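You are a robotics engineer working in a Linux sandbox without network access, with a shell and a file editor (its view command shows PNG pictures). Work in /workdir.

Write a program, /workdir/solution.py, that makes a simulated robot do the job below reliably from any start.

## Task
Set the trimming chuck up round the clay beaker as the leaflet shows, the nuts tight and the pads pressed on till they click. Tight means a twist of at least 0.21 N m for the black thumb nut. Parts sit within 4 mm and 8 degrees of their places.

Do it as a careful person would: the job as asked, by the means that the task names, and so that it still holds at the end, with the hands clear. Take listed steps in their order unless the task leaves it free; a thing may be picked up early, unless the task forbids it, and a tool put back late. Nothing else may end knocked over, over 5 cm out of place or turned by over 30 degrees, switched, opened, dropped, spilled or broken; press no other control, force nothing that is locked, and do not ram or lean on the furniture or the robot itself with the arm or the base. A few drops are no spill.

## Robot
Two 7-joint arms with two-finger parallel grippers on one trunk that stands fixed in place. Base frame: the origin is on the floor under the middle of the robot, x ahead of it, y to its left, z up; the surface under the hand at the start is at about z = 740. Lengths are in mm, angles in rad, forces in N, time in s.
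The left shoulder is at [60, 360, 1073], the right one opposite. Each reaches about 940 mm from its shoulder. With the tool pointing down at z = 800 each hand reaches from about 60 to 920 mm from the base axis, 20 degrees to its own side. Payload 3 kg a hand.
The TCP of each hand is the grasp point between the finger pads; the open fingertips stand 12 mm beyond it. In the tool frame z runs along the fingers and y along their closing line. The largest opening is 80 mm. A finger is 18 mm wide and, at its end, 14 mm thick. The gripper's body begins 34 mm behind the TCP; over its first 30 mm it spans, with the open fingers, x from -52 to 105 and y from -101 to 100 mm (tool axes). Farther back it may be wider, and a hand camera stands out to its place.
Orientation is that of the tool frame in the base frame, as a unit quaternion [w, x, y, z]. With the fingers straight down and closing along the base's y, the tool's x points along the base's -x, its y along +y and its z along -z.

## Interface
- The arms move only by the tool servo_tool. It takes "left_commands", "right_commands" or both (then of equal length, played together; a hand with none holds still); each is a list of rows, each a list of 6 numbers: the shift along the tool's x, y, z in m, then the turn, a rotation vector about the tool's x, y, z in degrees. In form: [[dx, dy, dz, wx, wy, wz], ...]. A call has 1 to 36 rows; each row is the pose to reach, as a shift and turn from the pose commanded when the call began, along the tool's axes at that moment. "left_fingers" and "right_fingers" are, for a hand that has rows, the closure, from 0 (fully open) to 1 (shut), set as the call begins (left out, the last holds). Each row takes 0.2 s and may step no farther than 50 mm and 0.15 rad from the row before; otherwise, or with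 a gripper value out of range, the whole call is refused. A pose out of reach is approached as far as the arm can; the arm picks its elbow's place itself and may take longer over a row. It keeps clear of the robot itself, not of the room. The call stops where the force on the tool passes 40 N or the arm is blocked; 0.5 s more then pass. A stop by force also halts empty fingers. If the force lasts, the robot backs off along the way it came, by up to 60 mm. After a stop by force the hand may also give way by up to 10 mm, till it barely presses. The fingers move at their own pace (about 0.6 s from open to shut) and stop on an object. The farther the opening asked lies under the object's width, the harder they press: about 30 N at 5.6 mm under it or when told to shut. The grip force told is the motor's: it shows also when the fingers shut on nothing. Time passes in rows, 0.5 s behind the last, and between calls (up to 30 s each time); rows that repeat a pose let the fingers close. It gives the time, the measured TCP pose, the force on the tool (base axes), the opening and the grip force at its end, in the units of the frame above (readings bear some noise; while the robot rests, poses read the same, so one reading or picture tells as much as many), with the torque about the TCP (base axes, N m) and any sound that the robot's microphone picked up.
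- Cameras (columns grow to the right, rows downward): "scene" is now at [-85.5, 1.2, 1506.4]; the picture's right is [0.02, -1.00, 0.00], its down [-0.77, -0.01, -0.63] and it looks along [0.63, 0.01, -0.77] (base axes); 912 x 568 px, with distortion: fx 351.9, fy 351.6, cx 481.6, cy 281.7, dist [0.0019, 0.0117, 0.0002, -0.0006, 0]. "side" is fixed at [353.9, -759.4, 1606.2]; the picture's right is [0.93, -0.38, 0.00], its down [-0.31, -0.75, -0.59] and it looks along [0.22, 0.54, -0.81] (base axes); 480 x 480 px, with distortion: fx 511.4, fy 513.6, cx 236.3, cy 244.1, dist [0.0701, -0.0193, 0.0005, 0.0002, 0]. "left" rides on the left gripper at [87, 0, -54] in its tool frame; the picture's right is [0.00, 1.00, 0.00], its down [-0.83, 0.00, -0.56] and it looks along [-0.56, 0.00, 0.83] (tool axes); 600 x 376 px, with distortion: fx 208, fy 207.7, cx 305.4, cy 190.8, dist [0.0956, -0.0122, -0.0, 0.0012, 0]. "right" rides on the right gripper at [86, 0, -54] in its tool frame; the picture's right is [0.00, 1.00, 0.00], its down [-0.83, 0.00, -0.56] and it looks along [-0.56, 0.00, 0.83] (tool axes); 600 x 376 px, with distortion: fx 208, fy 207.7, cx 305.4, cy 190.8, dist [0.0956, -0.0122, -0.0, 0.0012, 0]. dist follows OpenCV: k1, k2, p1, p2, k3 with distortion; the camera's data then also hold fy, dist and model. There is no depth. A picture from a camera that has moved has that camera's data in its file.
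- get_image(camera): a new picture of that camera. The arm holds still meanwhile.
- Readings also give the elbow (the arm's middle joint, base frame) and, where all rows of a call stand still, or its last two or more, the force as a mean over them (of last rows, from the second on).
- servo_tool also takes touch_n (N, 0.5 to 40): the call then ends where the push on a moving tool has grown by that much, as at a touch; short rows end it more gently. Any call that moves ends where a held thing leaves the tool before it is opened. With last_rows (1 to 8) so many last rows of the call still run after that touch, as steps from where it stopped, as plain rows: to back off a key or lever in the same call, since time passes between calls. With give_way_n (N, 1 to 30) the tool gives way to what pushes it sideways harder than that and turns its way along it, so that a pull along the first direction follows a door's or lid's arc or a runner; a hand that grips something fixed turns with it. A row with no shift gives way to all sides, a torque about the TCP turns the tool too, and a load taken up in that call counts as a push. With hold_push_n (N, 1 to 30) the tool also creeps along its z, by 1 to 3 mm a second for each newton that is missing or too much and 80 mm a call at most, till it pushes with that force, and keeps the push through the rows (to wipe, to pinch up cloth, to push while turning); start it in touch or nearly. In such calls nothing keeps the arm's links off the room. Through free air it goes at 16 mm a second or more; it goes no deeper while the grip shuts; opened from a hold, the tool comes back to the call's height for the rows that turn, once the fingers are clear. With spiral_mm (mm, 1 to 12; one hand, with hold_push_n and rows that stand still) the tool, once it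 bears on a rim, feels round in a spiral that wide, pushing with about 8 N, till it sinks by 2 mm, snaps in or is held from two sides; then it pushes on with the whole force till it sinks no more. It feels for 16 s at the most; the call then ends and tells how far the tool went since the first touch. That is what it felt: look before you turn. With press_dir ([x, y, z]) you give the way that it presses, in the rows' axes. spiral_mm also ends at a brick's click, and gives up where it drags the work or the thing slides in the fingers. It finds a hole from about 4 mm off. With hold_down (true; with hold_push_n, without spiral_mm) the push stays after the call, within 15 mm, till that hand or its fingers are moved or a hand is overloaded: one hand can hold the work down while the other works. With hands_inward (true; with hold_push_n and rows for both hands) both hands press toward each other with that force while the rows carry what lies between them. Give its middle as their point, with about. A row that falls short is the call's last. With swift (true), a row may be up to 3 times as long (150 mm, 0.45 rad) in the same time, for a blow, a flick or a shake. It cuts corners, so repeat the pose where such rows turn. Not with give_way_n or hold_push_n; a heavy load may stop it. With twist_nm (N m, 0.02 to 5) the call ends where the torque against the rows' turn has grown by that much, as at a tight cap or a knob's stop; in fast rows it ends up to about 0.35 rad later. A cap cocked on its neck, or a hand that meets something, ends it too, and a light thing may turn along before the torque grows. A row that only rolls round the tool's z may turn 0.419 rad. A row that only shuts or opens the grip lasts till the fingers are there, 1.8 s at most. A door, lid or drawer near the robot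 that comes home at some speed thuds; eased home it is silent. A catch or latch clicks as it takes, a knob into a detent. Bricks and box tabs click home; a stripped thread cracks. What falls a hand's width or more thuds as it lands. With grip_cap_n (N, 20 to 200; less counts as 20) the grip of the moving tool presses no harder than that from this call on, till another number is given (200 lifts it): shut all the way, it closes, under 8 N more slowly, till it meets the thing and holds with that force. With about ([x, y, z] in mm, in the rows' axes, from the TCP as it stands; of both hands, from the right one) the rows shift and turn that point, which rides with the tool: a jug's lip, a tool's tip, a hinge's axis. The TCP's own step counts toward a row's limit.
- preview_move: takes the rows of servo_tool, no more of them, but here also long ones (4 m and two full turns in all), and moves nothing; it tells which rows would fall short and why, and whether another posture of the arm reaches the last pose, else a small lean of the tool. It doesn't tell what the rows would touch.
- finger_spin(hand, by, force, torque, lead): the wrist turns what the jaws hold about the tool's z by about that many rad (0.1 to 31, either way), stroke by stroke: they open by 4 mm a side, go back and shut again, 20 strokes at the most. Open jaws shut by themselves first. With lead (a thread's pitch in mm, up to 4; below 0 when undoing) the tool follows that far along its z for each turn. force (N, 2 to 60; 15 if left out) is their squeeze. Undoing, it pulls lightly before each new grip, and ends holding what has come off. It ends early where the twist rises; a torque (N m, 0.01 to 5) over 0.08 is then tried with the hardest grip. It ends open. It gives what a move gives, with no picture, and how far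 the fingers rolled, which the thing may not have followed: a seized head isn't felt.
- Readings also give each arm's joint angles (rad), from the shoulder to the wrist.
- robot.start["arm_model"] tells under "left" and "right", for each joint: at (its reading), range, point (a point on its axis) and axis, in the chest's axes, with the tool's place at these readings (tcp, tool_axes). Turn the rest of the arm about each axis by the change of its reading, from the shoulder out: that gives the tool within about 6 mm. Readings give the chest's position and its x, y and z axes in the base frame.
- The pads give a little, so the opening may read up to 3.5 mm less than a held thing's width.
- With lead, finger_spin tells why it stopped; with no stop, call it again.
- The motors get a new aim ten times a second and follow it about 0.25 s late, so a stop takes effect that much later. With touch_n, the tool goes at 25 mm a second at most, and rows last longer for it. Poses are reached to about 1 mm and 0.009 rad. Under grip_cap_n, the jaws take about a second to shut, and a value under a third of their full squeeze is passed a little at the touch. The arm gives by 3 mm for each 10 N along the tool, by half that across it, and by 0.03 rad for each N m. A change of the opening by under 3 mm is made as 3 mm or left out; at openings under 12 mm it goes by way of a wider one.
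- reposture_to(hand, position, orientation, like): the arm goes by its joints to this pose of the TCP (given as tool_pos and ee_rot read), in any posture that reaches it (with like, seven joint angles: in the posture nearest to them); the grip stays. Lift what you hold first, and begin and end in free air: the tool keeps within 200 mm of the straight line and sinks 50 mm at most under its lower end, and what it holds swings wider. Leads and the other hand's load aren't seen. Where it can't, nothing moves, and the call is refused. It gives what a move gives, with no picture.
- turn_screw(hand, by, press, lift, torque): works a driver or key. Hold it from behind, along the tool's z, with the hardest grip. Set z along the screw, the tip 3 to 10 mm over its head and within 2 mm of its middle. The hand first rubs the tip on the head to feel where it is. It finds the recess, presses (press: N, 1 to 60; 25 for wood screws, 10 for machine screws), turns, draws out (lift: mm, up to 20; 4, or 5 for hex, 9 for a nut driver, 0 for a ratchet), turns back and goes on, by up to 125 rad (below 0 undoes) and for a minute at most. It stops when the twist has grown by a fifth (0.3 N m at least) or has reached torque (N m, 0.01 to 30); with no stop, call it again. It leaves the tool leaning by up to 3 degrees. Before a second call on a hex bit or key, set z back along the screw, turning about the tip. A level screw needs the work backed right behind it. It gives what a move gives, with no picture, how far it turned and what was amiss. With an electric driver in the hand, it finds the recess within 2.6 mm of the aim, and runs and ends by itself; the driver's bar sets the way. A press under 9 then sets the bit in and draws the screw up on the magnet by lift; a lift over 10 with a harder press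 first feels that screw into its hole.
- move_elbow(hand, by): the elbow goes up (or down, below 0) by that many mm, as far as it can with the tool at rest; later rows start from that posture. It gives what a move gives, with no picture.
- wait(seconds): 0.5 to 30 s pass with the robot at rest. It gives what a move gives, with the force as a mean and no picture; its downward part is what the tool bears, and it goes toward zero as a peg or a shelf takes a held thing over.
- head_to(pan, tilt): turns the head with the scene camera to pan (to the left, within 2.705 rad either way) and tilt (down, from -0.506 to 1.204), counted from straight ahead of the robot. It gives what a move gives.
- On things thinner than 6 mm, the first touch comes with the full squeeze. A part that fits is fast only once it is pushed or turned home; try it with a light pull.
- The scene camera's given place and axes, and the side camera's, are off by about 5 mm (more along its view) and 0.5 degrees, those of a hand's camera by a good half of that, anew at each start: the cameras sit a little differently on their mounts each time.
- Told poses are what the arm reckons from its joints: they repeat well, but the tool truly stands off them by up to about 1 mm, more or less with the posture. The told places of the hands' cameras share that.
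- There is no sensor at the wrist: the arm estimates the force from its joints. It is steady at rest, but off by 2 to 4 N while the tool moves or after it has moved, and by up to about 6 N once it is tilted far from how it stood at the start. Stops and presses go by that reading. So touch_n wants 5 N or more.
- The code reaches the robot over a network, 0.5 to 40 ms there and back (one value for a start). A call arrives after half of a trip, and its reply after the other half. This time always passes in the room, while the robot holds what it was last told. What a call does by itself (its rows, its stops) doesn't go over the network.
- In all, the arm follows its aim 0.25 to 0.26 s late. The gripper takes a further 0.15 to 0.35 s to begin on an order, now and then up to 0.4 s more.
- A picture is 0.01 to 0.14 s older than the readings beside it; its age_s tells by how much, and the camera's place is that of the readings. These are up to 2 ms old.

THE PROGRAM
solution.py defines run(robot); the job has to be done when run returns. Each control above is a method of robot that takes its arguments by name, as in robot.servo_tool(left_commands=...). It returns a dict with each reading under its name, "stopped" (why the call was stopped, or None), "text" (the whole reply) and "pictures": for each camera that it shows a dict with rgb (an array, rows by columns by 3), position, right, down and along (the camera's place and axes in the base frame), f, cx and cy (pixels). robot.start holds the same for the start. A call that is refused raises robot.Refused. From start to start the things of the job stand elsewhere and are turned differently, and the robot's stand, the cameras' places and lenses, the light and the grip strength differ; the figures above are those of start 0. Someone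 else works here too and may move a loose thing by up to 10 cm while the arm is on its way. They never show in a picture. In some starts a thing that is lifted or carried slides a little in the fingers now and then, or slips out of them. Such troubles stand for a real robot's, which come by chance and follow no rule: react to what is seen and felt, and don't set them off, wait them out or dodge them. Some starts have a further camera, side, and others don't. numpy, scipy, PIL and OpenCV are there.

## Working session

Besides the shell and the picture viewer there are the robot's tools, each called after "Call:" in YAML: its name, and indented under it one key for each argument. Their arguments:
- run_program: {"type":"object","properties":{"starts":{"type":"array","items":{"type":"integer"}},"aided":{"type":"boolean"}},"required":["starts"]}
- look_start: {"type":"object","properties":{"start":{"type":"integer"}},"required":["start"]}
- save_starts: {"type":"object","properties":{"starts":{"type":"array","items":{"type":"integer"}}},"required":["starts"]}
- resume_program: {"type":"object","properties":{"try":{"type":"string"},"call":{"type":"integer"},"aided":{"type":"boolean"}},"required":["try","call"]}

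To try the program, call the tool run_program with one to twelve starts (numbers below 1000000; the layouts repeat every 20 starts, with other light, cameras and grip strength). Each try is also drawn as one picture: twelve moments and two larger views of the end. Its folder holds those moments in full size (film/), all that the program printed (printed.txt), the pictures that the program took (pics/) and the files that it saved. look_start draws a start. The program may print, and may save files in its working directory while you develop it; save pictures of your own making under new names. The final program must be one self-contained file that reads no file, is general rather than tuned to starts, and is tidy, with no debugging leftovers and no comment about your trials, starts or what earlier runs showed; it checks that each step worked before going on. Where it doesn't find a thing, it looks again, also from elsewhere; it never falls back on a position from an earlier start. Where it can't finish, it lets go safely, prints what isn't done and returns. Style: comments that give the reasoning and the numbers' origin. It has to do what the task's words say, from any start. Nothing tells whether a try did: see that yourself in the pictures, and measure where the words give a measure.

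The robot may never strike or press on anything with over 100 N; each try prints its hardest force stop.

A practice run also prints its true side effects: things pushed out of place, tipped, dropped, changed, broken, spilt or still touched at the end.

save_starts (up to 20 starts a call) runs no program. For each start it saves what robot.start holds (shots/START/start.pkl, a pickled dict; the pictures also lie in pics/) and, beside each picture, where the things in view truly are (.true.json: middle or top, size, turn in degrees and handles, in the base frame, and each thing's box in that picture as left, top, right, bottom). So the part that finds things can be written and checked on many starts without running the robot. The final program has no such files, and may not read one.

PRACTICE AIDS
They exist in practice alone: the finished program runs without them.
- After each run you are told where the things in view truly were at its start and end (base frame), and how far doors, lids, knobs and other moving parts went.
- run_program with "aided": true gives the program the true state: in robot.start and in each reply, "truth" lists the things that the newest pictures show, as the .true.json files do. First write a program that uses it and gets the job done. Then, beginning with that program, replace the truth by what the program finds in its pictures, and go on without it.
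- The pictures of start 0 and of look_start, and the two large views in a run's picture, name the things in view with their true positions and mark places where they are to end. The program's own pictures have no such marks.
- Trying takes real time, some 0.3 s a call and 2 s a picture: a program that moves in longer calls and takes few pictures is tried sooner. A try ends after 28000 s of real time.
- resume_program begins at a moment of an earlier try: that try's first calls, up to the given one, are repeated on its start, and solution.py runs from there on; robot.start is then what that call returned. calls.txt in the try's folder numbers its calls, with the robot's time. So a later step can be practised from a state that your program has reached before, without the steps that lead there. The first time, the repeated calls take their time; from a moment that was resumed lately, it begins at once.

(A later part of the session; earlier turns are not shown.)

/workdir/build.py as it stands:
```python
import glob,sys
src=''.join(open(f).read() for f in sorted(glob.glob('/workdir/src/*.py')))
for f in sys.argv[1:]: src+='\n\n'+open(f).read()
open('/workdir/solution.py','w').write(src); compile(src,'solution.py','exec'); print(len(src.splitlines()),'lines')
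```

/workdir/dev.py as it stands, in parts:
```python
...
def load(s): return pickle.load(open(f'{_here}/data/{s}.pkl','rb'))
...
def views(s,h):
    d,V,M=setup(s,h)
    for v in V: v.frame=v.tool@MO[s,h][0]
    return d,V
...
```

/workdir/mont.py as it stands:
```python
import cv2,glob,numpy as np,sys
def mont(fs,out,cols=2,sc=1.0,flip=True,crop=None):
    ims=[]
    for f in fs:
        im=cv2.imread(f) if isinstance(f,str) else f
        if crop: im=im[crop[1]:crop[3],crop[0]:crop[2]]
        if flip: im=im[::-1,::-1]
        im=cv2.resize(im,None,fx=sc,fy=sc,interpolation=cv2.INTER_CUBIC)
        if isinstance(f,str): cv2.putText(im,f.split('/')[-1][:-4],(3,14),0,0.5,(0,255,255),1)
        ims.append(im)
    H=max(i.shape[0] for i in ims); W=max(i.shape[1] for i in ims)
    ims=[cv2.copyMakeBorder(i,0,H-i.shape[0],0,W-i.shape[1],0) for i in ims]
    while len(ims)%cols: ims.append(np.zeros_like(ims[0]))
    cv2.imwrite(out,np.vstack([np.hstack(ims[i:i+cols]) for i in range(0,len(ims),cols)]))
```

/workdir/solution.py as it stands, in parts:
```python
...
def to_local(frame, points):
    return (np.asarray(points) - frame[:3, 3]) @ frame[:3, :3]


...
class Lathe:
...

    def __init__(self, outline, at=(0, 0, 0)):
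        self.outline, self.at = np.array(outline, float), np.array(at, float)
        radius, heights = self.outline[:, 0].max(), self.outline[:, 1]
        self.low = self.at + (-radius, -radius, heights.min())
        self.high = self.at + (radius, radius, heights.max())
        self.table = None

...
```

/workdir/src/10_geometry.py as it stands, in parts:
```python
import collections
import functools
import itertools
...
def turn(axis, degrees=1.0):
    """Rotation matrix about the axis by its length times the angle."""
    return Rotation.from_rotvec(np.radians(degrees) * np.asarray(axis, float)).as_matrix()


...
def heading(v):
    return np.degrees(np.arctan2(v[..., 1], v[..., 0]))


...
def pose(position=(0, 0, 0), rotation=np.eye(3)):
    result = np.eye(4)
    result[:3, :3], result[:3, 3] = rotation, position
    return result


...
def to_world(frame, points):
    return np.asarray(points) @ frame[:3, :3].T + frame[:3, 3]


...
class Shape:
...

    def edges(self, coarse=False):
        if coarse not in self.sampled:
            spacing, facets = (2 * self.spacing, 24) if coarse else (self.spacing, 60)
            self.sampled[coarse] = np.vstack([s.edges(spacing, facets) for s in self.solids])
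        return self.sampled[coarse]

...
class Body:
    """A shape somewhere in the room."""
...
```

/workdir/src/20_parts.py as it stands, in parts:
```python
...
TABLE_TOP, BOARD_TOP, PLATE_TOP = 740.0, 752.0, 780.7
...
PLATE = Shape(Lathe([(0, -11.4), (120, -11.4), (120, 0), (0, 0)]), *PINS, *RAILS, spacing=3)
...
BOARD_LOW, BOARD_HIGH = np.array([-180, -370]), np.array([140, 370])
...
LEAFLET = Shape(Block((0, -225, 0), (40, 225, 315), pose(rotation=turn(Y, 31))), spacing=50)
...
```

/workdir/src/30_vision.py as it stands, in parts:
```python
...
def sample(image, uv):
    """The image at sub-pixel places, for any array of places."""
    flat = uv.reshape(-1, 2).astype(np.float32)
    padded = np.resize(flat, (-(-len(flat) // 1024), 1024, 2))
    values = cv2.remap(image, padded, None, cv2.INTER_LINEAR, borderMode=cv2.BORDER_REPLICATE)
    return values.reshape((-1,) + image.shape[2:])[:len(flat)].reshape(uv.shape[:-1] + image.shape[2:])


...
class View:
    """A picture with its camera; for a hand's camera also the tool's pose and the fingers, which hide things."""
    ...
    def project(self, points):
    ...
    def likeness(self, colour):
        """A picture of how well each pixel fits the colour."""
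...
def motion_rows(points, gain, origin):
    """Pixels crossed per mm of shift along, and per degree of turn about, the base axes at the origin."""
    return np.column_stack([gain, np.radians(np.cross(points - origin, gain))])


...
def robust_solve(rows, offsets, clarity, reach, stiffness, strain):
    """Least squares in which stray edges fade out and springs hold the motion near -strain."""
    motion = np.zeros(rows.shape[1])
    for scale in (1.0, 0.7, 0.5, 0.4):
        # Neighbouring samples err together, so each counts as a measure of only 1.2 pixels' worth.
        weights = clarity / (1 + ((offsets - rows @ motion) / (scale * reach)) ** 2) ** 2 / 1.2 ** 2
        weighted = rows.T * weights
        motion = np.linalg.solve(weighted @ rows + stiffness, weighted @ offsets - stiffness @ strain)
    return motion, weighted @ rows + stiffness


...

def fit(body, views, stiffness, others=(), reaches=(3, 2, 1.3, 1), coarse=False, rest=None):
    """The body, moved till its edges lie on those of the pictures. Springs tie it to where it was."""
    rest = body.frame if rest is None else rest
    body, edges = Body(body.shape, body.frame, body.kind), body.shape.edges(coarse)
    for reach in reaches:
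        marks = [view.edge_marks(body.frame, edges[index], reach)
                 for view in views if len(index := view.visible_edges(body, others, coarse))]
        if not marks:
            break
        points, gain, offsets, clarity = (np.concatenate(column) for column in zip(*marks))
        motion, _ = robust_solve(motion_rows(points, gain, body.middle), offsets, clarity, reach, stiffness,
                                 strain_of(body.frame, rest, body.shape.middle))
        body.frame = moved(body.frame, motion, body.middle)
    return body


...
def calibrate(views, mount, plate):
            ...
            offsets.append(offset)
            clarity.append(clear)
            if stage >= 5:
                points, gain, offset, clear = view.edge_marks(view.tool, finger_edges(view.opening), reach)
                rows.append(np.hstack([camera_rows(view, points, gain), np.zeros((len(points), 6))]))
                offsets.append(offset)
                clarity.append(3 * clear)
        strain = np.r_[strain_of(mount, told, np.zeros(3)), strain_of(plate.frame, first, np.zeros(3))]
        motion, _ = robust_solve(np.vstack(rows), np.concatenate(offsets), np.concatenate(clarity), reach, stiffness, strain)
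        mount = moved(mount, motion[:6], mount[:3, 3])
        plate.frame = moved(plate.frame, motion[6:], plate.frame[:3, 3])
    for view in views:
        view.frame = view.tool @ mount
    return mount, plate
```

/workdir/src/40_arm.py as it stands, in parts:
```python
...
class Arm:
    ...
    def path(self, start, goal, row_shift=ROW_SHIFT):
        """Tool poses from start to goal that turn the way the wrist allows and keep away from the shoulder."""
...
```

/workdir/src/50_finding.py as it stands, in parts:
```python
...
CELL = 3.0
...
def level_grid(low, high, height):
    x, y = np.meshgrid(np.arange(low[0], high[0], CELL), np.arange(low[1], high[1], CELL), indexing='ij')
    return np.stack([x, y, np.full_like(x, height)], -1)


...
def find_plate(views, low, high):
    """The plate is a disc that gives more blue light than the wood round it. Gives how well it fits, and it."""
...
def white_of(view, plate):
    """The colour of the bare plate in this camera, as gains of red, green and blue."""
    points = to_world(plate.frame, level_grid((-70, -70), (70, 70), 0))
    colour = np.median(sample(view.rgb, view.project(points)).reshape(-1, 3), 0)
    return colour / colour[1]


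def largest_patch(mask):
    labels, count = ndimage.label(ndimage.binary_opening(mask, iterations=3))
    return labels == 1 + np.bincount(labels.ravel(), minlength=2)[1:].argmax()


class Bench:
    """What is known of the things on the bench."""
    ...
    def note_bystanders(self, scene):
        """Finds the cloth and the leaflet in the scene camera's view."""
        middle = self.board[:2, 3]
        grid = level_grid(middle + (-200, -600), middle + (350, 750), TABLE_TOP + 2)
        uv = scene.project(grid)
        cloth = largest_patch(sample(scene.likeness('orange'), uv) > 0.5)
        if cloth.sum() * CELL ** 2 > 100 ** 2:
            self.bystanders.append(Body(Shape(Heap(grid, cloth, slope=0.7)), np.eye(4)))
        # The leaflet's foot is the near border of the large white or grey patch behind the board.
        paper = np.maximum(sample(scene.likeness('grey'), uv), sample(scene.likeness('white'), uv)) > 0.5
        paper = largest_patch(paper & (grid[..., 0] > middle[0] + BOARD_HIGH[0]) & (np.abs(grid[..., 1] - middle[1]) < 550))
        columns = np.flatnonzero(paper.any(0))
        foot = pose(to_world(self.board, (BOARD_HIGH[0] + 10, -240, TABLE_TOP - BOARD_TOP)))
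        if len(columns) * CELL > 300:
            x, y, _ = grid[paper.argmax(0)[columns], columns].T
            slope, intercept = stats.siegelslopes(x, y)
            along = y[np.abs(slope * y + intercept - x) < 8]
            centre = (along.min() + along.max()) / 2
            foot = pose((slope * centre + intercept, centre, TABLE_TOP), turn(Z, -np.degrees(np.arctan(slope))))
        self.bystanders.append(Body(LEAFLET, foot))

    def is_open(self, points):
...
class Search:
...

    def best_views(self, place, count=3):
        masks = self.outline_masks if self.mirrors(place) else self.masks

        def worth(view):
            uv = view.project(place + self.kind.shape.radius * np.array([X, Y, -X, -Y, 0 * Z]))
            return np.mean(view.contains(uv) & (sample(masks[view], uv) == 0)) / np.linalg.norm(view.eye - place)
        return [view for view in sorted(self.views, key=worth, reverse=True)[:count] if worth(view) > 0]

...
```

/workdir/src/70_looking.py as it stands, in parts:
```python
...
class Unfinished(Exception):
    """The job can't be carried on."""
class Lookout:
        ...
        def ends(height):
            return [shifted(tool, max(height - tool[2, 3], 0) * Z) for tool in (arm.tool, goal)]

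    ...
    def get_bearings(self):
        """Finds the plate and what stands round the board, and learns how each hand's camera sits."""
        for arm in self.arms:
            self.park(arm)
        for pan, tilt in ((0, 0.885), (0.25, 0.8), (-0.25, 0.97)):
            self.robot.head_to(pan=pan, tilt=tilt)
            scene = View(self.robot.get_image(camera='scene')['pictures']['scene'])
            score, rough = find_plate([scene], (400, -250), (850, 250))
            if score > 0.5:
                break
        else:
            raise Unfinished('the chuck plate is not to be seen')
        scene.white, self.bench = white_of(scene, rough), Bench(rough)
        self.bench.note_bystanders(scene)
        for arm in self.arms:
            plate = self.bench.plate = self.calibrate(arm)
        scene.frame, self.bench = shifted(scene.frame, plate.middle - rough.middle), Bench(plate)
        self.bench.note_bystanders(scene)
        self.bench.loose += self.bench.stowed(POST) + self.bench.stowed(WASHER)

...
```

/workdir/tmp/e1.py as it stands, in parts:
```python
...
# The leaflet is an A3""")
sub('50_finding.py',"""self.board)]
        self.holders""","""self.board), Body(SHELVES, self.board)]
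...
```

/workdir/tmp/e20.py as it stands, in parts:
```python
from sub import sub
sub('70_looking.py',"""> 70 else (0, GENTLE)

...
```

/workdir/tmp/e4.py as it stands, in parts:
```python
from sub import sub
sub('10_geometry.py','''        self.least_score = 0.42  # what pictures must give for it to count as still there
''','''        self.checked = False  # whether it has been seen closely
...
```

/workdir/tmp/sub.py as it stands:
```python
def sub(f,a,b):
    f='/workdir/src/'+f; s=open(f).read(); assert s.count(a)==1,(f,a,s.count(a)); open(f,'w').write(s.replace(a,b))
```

View /workdir/runs/033_start187/film.png

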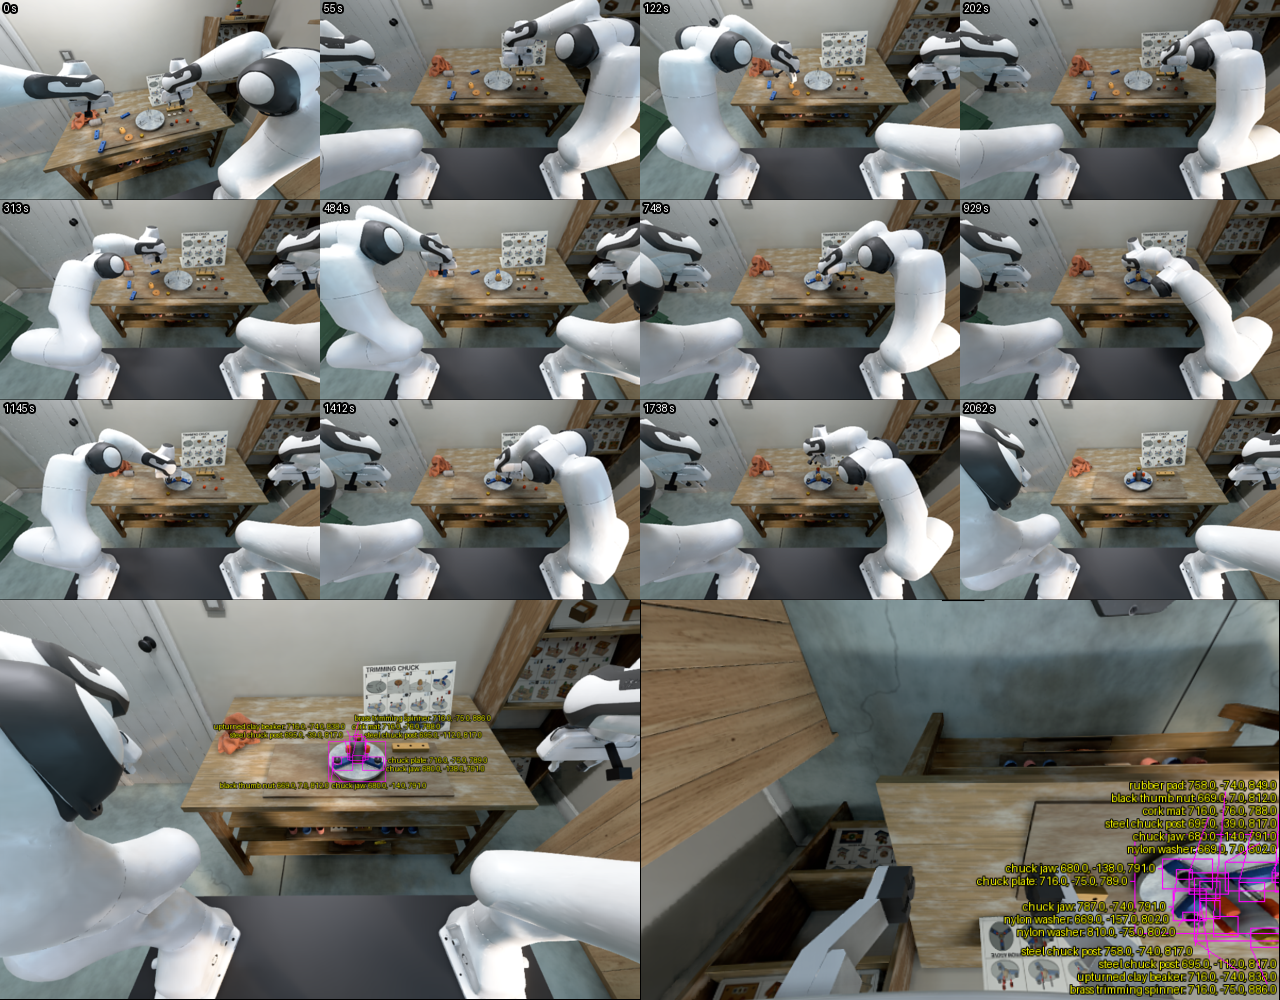

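```bash
cd /workdir && cat > tmp/ends.py <<'E'
import glob,sys,cv2,numpy as np,os
ims=[]
for r in sorted(glob.glob(f'runs/{sys.argv[1]}_*')):
    f=sorted(glob.glob(r+'/pics/*.png'),key=lambda p:int(os.path.basename(p).split('_')[0]))[-1]
    im=cv2.imread(f)[::-1,::-1].copy(); im=cv2.resize(im[:,90:510],(420,376)); cv2.putText(im,r.split('start')[1],(5,20),0,0.7,(0,255,255),2); ims.append(im)
while len(ims)%4: ims.append(0*ims[0])
cv2.imwrite('tmp/ends.png',np.vstack([np.hstack(ims[i:i+4]) for i in range(0,len(ims),4)]))
E
./py tmp/ends.py 033; head -5 runs/033_start187/calls.txt; grep -c . runs/033_start187/calls.txt; grep -i -c "snap\|heard" runs/033_start*/calls.txt
```

```text
1 2.7 s servo_tool
2 5.3 s servo_tool
3 6.4 s head_to
4 6.4 s get_image
5 13.0 s servo_tool
1185
runs/033_start180/calls.txt:0
runs/033_start187/calls.txt:0
runs/033_start81/calls.txt:0
runs/033_start82/calls.txt:0
runs/033_start83/calls.txt:0
runs/033_start84/calls.txt:0
runs/033_start85/calls.txt:0
runs/033_start86/calls.txt:0
runs/033_start89/calls.txt:0
runs/033_start90/calls.txt:0
runs/033_start91/calls.txt:0
runs/033_start92/calls.txt:0
```

View /workdir/tmp/ends.png

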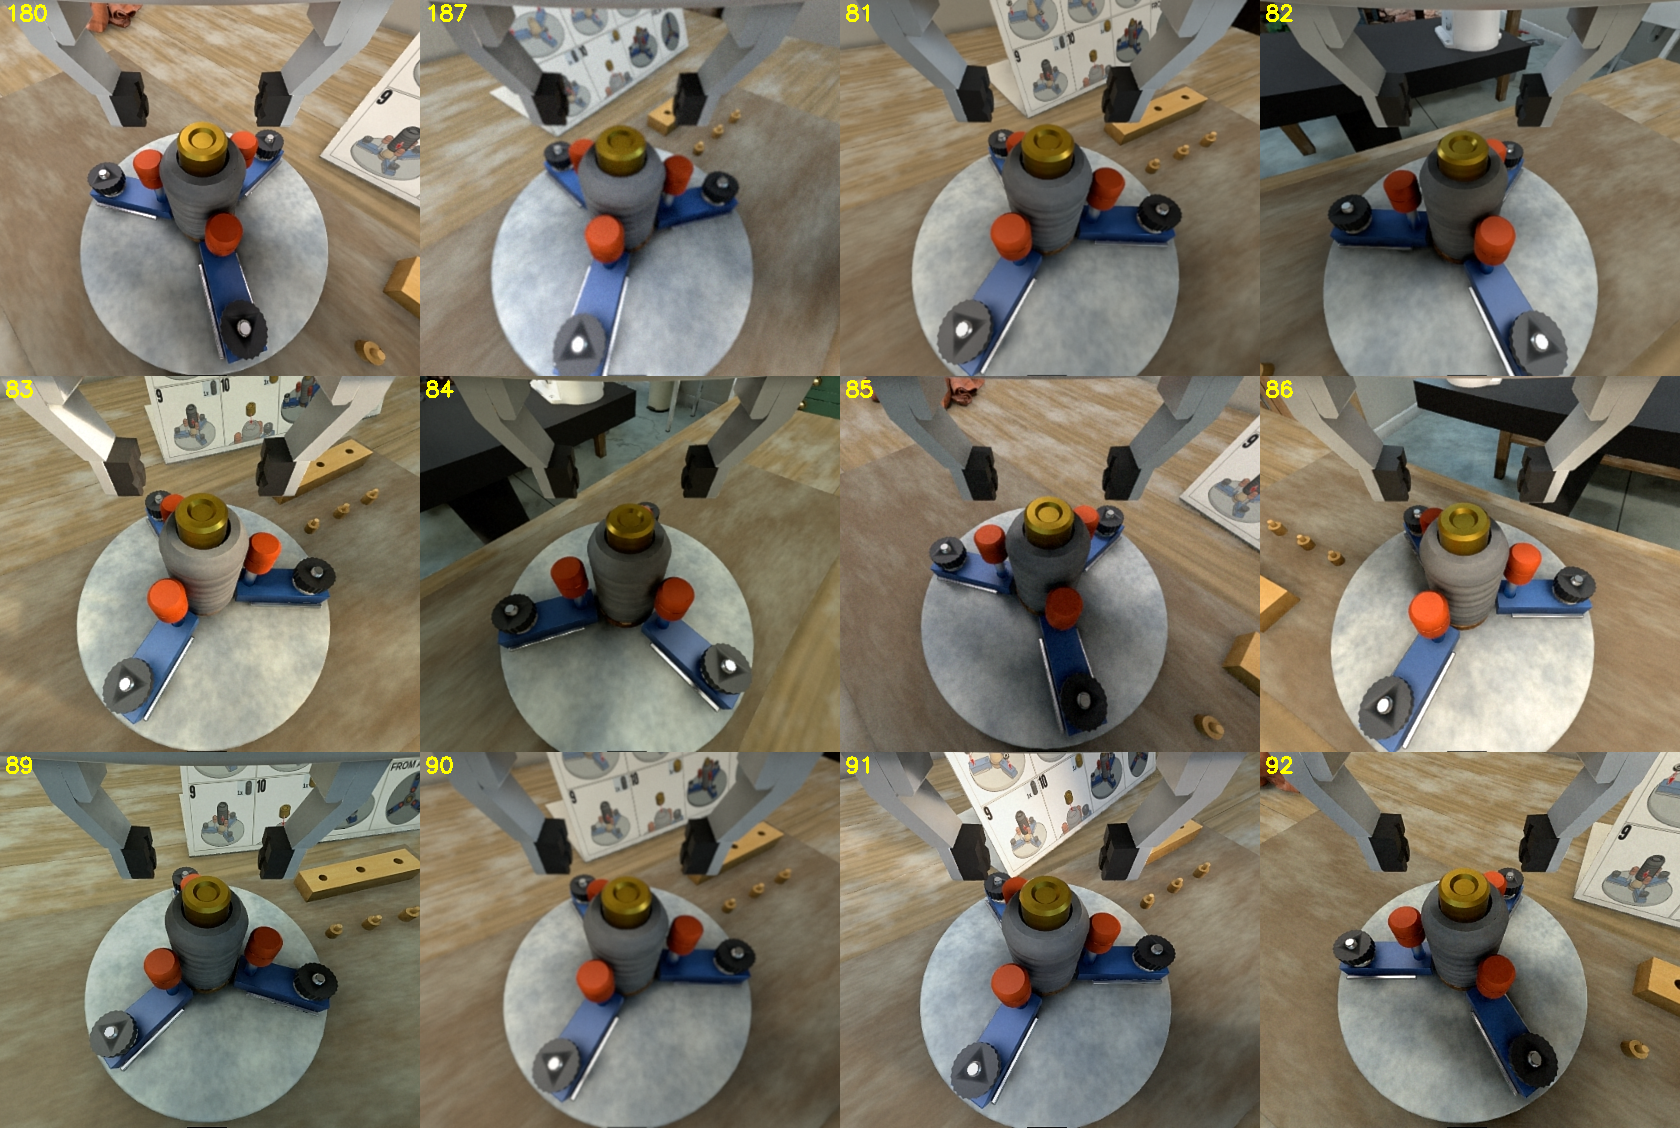

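```bash
cd /workdir && cat > tmp/unused.py <<'E'
import ast,re,collections
s=open('solution.py').read(); t=ast.parse(s)
words=collections.Counter(re.findall(r'[A-Za-z_]\w*',re.sub(r'#.*','',s)))
for n in ast.walk(t):
    if isinstance(n,(ast.FunctionDef,ast.ClassDef)) and words[n.name]<2: print('unused def',n.name)
    if isinstance(n,ast.FunctionDef):
        st={x.id for x in ast.walk(n) if isinstance(x,ast.Name) and isinstance(x.ctx,ast.Store)}|{a.arg for a in n.args.args}
        ld={x.id for x in ast.walk(n) if isinstance(x,ast.Name) and isinstance(x.ctx,ast.Load)}
        if st-ld-{'_','self'}: print(n.name,'unused',st-ld-{'_','self'})
        d=n.args.args[len(n.args.args)-len(n.args.defaults):]
        calls=[c for c in ast.walk(t) if isinstance(c,ast.Call) and getattr(c.func,'id',getattr(c.func,'attr',None))==n.name]
        m=n.args.args and n.args.args[0].arg=='self'
        for a in d:
            i=n.args.args.index(a)-bool(m)
            if n.name!='__init__' and not any(len(c.args)>i or any(k.arg in (a.arg,None) for k in c.keywords) or any(isinstance(x,ast.Starred) for x in c.args) for c in calls): print(n.name,'default never given',a.arg)
for n in t.body:
    if isinstance(n,ast.Assign):
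        for x in ast.walk(n):
            if isinstance(x,ast.Name) and isinstance(x.ctx,ast.Store) and words[x.id]<2: print('unused const',x.id)
A=collections.Counter(x.attr for x in ast.walk(t) if isinstance(x,ast.Attribute) and isinstance(x.ctx,ast.Load))
print({x.attr for x in ast.walk(t) if isinstance(x,ast.Attribute) and isinstance(x.ctx,ast.Store) and not A[x.attr]})
print(max(map(len,s.splitlines())), re.findall(r'.*(?:open\(|truth|pickle|\bstart \d|trial|earlier).*',s))
E
./py tmp/unused.py; cat > tmp/leaf.py <<'E'
from vw import *
n=0
for f in sorted(glob.glob('runs/02[4-9]_*/views.pkl')+glob.glob('runs/03[0-2]_*/views.pkl')):
    h=open(f,'rb')
    try:
        for i in range(9): e=pickle.load(h)
    except Exception: continue
    if 'by' not in e: continue
    p=to_local(e['board'],e['by'][0][:3,3]); n+=1
    if abs(p[0]-150)<1 and abs(p[1]+240)<1: print('default',f)
print(n)
E
./py tmp/leaf.py
```

```text
fit default never given rest
largest_patch unused {'count'}
contains default never given margin
best_views default never given count
set()
130 ['            trials = [mount[:3, :3] @ (a, b, 0) for a in np.arange(-4, 4.1) for b in np.arange(-6, 6.1)]', '            mount = shifted(mount, max(trials, key=finger_match))', '    def is_open(self, points):', '    return ~bench.is_open(view.on_level(TABLE_TOP)) | view.cover(bench.bystanders[-1:])', '        doubt += 0.04 * self.bench.misses_at(body.middle) + (not self.bench.is_open(body.middle))', '    def trials(self, low, high, ruled_out):', '        for trial in Search(bench, kind, views, bench.things(), level).trials(low, high, ruled_out):', '            best = max(best, trial, key=lambda pair: pair[0])']
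92
```

```bash
cd /workdir && cat runs/033_start187/pics/004_scene.json | head -c 600; echo; cat > tmp/leaf2.py <<'E'
from dev import *
import json
R=[]
for r in sorted(glob.glob('runs/0[23]*')):
    fs=sorted(glob.glob(r+'/pics/*_scene.png')); fs=[f for f in fs if not os.path.basename(f).startswith('000')]
    if not fs or not os.path.exists(fs[0][:-3]+'json'): continue
    p=json.load(open(fs[0][:-3]+'json')); p['rgb']=cv2.imread(fs[0])[...,::-1].copy()
    try: scene=View(p)
    except Exception as e: print(e,p.keys()); break
    score,rough=find_plate([scene],(400,-250),(850,250)); scene.white=white_of(scene,rough); B=Bench(rough)
    middle=B.board[:2,3]; grid=level_grid(middle+(-200,-600),middle+(350,750),TABLE_TOP+2); uv=scene.project(grid)
    paper = np.maximum(sample(scene.likeness('grey'), uv), sample(scene.likeness('white'), uv)) > 0.5
    paper = largest_patch(paper & (grid[..., 0] > middle[0] + BOARD_HIGH[0]) & (np.abs(grid[..., 1] - middle[1]) < 550))
    B.note_bystanders(scene); f=B.bystanders[-1].frame
    R.append((int(r.split('start')[1])%20,round(score,2),paper.any(0).sum()*3,len(B.bystanders),*to_local(B.board,f[:3,3])[:2].round(),round(heading(f[:3,0]))))
R=np.array(R); print(len(R),'score',np.sort(R[:,1])[:5],'width',np.sort(R[:,2])[:6],np.sort(R[:,2])[-6:],'cloth missing',(R[:,3]<2).sum())
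for l in range(20):
    A=R[R[:,0]==l]
    if len(A): print(l,len(A),A[:,4:].min(0),A[:,4:].max(0))
E
./py tmp/leaf2.py
```

```text
112 score [0.59 0.64 0.65 0.67 0.67] width [450. 450. 450. 450. 450. 453.] [ 594.  603.  606.  612.  987. 1086.] cloth missing 0
0 8 [ 195. -265.    2.] [ 206. -254.    3.]
1 8 [ 225. -298.    6.] [ 241. -284.    7.]
2 5 [ 228. -268.    2.] [ 240. -257.    3.]
3 11 [ 151. -277.  -13.] [217.  -7.   0.]
4 4 [ 166. -238.   -2.] [ 180. -230.    0.]
5 5 [ 226. -243.  -13.] [ 231. -238.  -12.]
6 5 [ 242. -248.    4.] [ 250. -185.    5.]
7 8 [ 218. -266.    4.] [ 228. -256.    5.]
8 6 [ 259. -247.   12.] [ 268. -243.   13.]
9 8 [ 193. -247.   -7.] [ 202. -238.   -6.]
10 4 [ 212. -263.   -3.] [ 219. -204.   -1.]
11 5 [ 220. -250.   14.] [ 225. -241.   15.]
12 7 [ 202. -296.    5.] [ 210. -283.    6.]
13 4 [ 215. -240.    3.] [ 223. -186.    4.]
14 3 [ 203. -266.   -7.] [ 208. -260.   -6.]
15 2 [ 226. -283.    5.] [ 231. -280.    6.]
16 4 [ 205. -258.    2.] [ 213. -251.    3.]
17 5 [ 205. -233.   -5.] [ 218. -184.   -5.]
18 6 [ 182. -233.   -6.] [ 198. -189.   -5.]
19 4 [ 170. -304.    1.] [ 177. -298.    2.]cat: runs/033_start187/pics/004_scene.json: No such file or directory
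```

```bash
cd /workdir && cat > tmp/leaf3.py <<'E'
from dev import *
import json
out=[]
for r in sorted(glob.glob('runs/0[123]*')):
    fs=sorted(glob.glob(r+'/pics/*_scene.png')); fs=[f for f in fs if not os.path.basename(f).startswith('000')]
    if int(r[5:8])<14 or not fs or not os.path.exists(fs[0][:-3]+'json'): continue
    p=json.load(open(fs[0][:-3]+'json')); p['rgb']=cv2.imread(fs[0])[...,::-1].copy(); scene=View(p)
    score,rough=find_plate([scene],(400,-250),(850,250)); out.append((r[5:],fs[0],rough.frame))
pickle.dump(out,open('data/scenes.pkl','wb'))
E
./py tmp/leaf3.py; cat > tmp/sc.py <<'E'
from dev import *
import json
def scenes():
    for r,f,fr in pickle.load(open('data/scenes.pkl','rb')):
        p=json.load(open(f[:-3]+'json')); p['rgb']=cv2.imread(f)[...,::-1].copy(); scene=View(p); rough=Body(PLATE,fr); scene.white=white_of(scene,rough)
        yield r,scene,Bench(rough)
E
cat > tmp/leaf4.py <<'E'
from sc import *
ims=[]
for r,scene,B in scenes():
    middle=B.board[:2,3]; grid=level_grid(middle+(-200,-600),middle+(350,750),TABLE_TOP+2); uv=scene.project(grid)
    paper = np.maximum(sample(scene.likeness('grey'), uv), sample(scene.likeness('white'), uv)) > 0.5
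    paper = largest_patch(paper & (grid[..., 0] > middle[0] + BOARD_HIGH[0]) & (np.abs(grid[..., 1] - middle[1]) < 550))
    w=paper.any(0).sum()*3
    if w>560:
        B.note_bystanders(scene); f=B.bystanders[-1].frame; print(r,w,to_local(B.board,f[:3,3])[:2].round(),round(heading(f[:3,0])))
        im=sample(scene.rgb,uv)[...,::-1].copy(); im[paper^ndimage.binary_erosion(paper)]=(0,0,255)
        e=((to_world(f,[(0,-225,0),(0,225,0)])-grid[0,0])[:,1::-1]/3).astype(int); cv2.line(im,tuple(map(int,e[0])),tuple(map(int,e[1])),(0,255,0),1)
        im=im[::-1,::-1].copy(); cv2.putText(im,r,(5,175),0,0.5,(0,255,255),1); ims.append(im)
ims=ims[:12]
while len(ims)%3: ims.append(0*ims[0])
cv2.imwrite('tmp/leaf.png',np.vstack([np.hstack(ims[i:i+3]) for i in range(0,len(ims),3)]))
E
./py tmp/leaf4.py
```

```text
021_start23 987 [156. -22.] 0
022_start23 1086 [151.  -7.] 0
023_start38 579 [ 193. -191.] -5
026_start104 576 [ 166. -230.] 0
026_start110 603 [ 212. -258.] -2
027_start117 585 [ 218. -187.] -5
028_start138 582 [ 196. -233.] -5
029_start146 564 [ 245. -185.] 5
029_start147 591 [ 218. -256.] 4
029_start157 579 [ 211. -188.] -5
029_start158 585 [ 198. -189.] -5
030_start67 594 [ 226. -263.] 5
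030_start77 570 [ 210. -204.] -5
031_start64 585 [ 175. -233.] 0
031_start93 576 [ 218. -186.] 3
032_start160 612 [ 206. -260.] 2
032_start166 564 [ 242. -191.] 4
032_start171 561 [ 224. -250.] 14
032_start177 576 [ 213. -184.] -5
033_start187 591 [ 223. -260.] 5
033_start82 585 [ 228. -257.] 2
033_start84 591 [ 180. -231.] -2
033_start90 606 [ 219. -204.] -3
```

View /workdir/tmp/leaf.png

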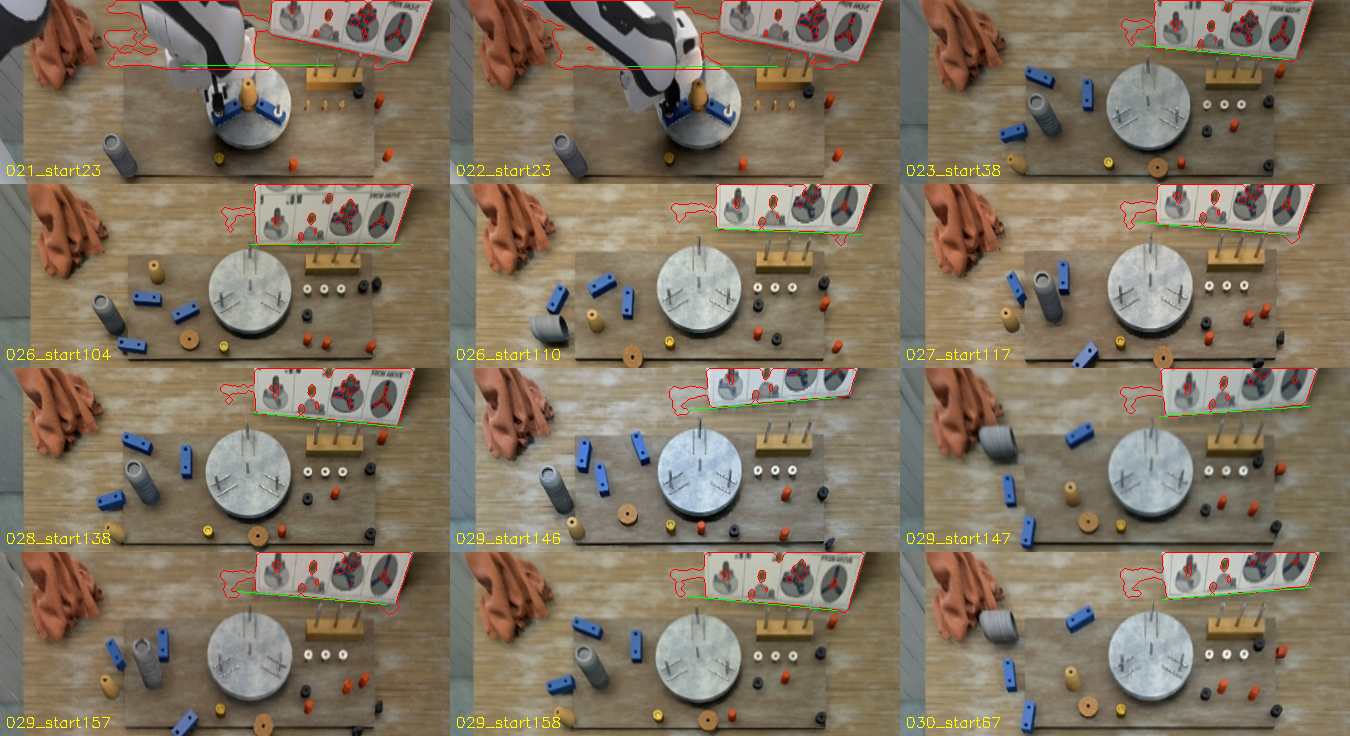

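```bash
cd /workdir && cat > tmp/e21.py <<'E'
from sub import sub
sub('50_finding.py','''in the scene camera's view."""''','''in the scene camera's view. Gives whether the leaflet is to be seen."""''')
sub('50_finding.py','''        foot = pose(to_world(self.board, (BOARD_HIGH[0] + 10, -240, TABLE_TOP - BOARD_TOP)))
        if len(columns) * CELL > 300:
            x, y, _ = grid[paper.argmax(0)[columns], columns].T
            slope, intercept = stats.siegelslopes(x, y)
            along = y[np.abs(slope * y + intercept - x) < 8]
            centre = (along.min() + along.max()) / 2
            foot = pose((slope * centre + intercept, centre, TABLE_TOP), turn(Z, -np.degrees(np.arctan(slope))))
        self.bystanders.append(Body(LEAFLET, foot))
''','''        if len(columns) * CELL < 300:
            return False
        x, y, _ = grid[paper.argmax(0)[columns], columns].T
        slope, intercept = stats.siegelslopes(x, y)
        centre = np.median(y[np.abs(slope * y + intercept - x) < 12])  # pale wood beside it may have joined the patch
        foot = pose((slope * centre + intercept, centre, TABLE_TOP), turn(Z, -np.degrees(np.arctan(slope))))
        self.bystanders.append(Body(LEAFLET, foot))
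        return True
''')
sub('70_looking.py','''            if score > 0.5:
                break
        else:
            raise Unfinished('the chuck plate is not to be seen')
        scene.white, self.bench = white_of(scene, rough), Bench(rough)
        self.bench.note_bystanders(scene)
''','''            if score > 0.5:
                scene.white, self.bench = white_of(scene, rough), Bench(rough)
                if self.bench.note_bystanders(scene):
                    break
        else:
            raise Unfinished('the chuck plate with the leaflet behind it is not to be seen')
''')
sub('50_finding.py','labels, count = ndimage.label','labels, _ = ndimage.label')
sub('50_finding.py','def best_views(self, place, count=3):','def best_views(self, place):\n        """The three views that show most of a part here, from nearest."""')
sub('50_finding.py','reverse=True)[:count] if worth','reverse=True)[:3] if worth')
sub('30_vision.py',''', coarse=False, rest=None):
    """The body, moved till its edges lie on those of the pictures. Springs tie it to where it was."""
    rest = body.frame if rest is None else rest
    body, edges = Body(body.shape, body.frame, body.kind), body.shape.edges(coarse)
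''',''', coarse=False):
    """The body, moved till its edges lie on those of the pictures. Springs tie it to where it was."""
    body, rest, edges = Body(body.shape, body.frame, body.kind), body.frame, body.shape.edges(coarse)
''')
sub('30_vision.py','    return motion, weighted @ rows + stiffness','    return motion')
sub('30_vision.py','''        motion, _ = robust_solve(motion_rows(points, gain, body.middle), offsets, clarity, reach, stiffness,
                                 strain_of''','''        motion = robust_solve(motion_rows(points, gain, body.middle), offsets, clarity, reach, stiffness,
                              strain_of''')
sub('30_vision.py','motion, _ = robust_solve(np.vstack','motion = robust_solve(np.vstack')
sub('10_geometry.py','import collections\n','''"""Sets the trimming chuck up round the clay beaker, in the leaflet's order.

Every part is found by fitting its shape to the hand cameras' pictures. It is then gripped as the room round it allows,
measured again in the fingers, felt home under a light push and checked in a picture. The nuts are turned till the wrist
gives, and the pads are pressed till they click. After a slip, or when a part has been moved, the bench is searched anew.
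"""

import collections
''')
E
./py tmp/e21.py; cat > tmp/leaf5.py <<'E'
from sc import *
R=[]
for r,scene,B in scenes():
    if r[:3] in ('019','020','021','022'): continue
    ok=B.note_bystanders(scene); f=B.bystanders[-1].frame
    if not ok: print('none',r); continue
    R.append((int(r.split('start')[1])%20,*to_local(B.board,f[:3,3])[:2].round(),round(heading(f[:3,0]))))
R=np.array(R)
for l in range(20):
    A=R[R[:,0]==l]; print(l,len(A),A[:,1:].min(0),A[:,1:].max(0),end=' | ')
E
./py tmp/leaf5.py
```

```text
0 8 [ 194. -263.    2.] [ 206. -227.    3.] | 1 8 [ 225. -298.    6.] [ 241. -286.    7.] | 2 5 [ 228. -284.    2.] [ 240. -259.    3.] | 3 8 [ 204. -279.  -13.] [ 216. -264.  -11.] | 4 4 [ 166. -238.   -2.] [ 179. -230.    0.] | 5 5 [ 228. -227.  -13.] [ 235. -223.  -12.] | 6 5 [ 245. -248.    4.] [ 250. -227.    5.] | 7 8 [ 218. -268.    4.] [ 229. -259.    5.] | 8 6 [ 259. -248.   12.] [ 268. -243.   13.] | 9 8 [ 193. -250.   -7.] [ 202. -241.   -6.] | 10 4 [ 213. -263.   -3.] [ 217. -235.   -1.] | 11 5 [ 220. -255.   14.] [ 226. -245.   15.] | 12 7 [ 202. -310.    5.] [ 211. -287.    6.] | 13 4 [ 215. -243.    3.] [ 223. -215.    4.] | 14 3 [ 205. -256.   -7.] [ 209. -242.   -6.] | 15 2 [ 226. -283.    5.] [ 231. -282.    6.] | 16 4 [ 205. -259.    2.] [ 213. -254.    3.] | 17 5 [ 207. -213.   -5.] [ 216. -205.   -5.] | 18 6 [ 182. -234.   -6.] [ 197. -217.   -5.] | 19 4 [ 170. -304.    1.] [ 177. -298.    2.] | 
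```

```bash
cd /workdir && cat > tmp/leaf6.py <<'E'
from sc import *
D=[]
for r,scene,B in scenes():
    if r[:3] in ('019','020','021','022'): continue
    middle=B.board[:2,3]; grid=level_grid(middle+(-200,-600),middle+(350,750),TABLE_TOP+2); uv=scene.project(grid)
    paper = np.maximum(sample(scene.likeness('grey'), uv), sample(scene.likeness('white'), uv)) > 0.5
    paper = largest_patch(paper & (grid[..., 0] > middle[0] + BOARD_HIGH[0]) & (np.abs(grid[..., 1] - middle[1]) < 550))
    columns = np.flatnonzero(paper.any(0)); x, y, _ = grid[paper.argmax(0)[columns], columns].T
    slope, intercept = stats.siegelslopes(x, y); D.append((int(r.split('start')[1])%20,y-middle[1],x-slope*y-intercept))
L=np.array([d[0] for d in D]); ref=np.array([np.mean([y[abs(e)<8].min(),y[abs(e)<8].max()]) for _,y,e in D]); ref=np.array([np.percentile(ref[L==l],25) for l in L])
for tol in (4,6,8,12):
    for q in (0,3,5,10,15,25,50):
        c=np.array([np.percentile(y[abs(e)<tol],(q,100-q)).mean() for _,y,e in D])-ref
        print(tol,q,np.sort(c)[[0,1,2,len(c)//2,-3,-2,-1]].round(),c.std().round(1))
E
./py tmp/leaf6.py
```

```text
4 0 [-5. -4. -4.  2. 48. 50. 56.] 10.7
4 3 [-10.  -9.  -4.   3.  36.  49.  51.] 10.6
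4 5 [-10.  -9.  -5.   3.  36.  40.  49.] 11.1
4 10 [-10.  -6.  -4.   4.  36.  36.  40.] 11.5
4 15 [-4. -4. -3.  6. 36. 36. 40.] 11.2
4 25 [-4. -4. -3.  6. 36. 36. 40.] 12.0
4 50 [-30. -22. -15.   6.  32.  35.  36.] 12.5
6 0 [-30.  -6.  -5.   2.  54.  56.  57.] 13.0
6 3 [-6. -4. -3.  3. 40. 48. 49.] 9.5
6 5 [-6. -4. -3.  3. 30. 36. 49.] 9.1
6 10 [-6. -4. -3.  4. 32. 34. 36.] 10.2
6 15 [-3. -3. -3.  4. 32. 34. 36.] 10.2
6 25 [-3. -3. -3.  5. 32. 34. 36.] 10.3
6 50 [-27. -24. -12.   3.  29.  29.  35.] 11.4
8 0 [-30.  -4.  -4.   2.  54.  57.  57.] 12.2
8 3 [-6. -6. -5.  2. 40. 42. 52.] 8.6
8 5 [-6. -6. -4.  2. 28. 38. 42.] 8.0
8 10 [-6. -6. -4.  3. 32. 33. 38.] 9.6
8 15 [-6. -4. -4.  4. 32. 33. 38.] 9.6
8 25 [-6. -4. -4.  4. 32. 33. 38.] 9.6
8 50 [-22. -22. -10.   3.  28.  29.  36.] 10.3
12 0 [-28.  -5.  -4.   1.  56.  57.  58.] 13.5
12 3 [-9. -8. -5.  1. 52. 54. 56.] 10.5
12 5 [-9. -8. -5.  1. 40. 54. 56.] 10.1
12 10 [-9. -7. -5.  1. 30. 30. 35.] 9.1
12 15 [-9. -8. -5.  1. 30. 30. 35.] 9.1
12 25 [-9. -8. -5.  1. 30. 30. 35.] 9.1
12 50 [-20. -18.  -9.   1.  27.  30.  35.] 9.6
```

```bash
cd /workdir && cat > tmp/e22.py <<'E'
from sub import sub
sub('50_finding.py','''        centre = np.median(y[np.abs(slope * y + intercept - x) < 12])  # pale wood beside it may have joined the patch
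''','''        # Pale wood may have joined the patch at one end, so the middle is taken between the quartiles.
        centre = np.percentile(y[np.abs(slope * y + intercept - x) < 12], (25, 75)).mean()
''')
E
./py tmp/e22.py && ./py tmp/leaf5.py | cut -c1-400; echo; ./py t_find.py 3 2>&1 | tail -3 | cut -c1-300; cp -r src keep/src17; cp solution.py keep/solution16.py; ./py build.py dbg.py
```

```text
0 8 [ 194. -263.    2.] [ 206. -227.    3.] | 1 8 [ 225. -298.    6.] [ 241. -286.    7.] | 2 5 [ 228. -270.    2.] [ 240. -259.    3.] | 3 8 [ 204. -277.  -13.] [ 217. -264.  -11.] | 4 4 [ 166. -238.   -2.] [ 180. -230.    0.] | 5 5 [ 229. -224.  -13.] [ 235. -222.  -12.] | 6 5 [ 245. -248.    4.] [ 250. -227.    5.] | 7 8 [ 218. -268.    4.] [ 229. -259.    5.] | 8 6 [ 259. -247.   12.] [ 268. -

3 18s  jaw 75,80,83, pad 79,74,64, spi 74, mat 79, con 73, bea 71, nut 71,77,65, []
2278 lines
```

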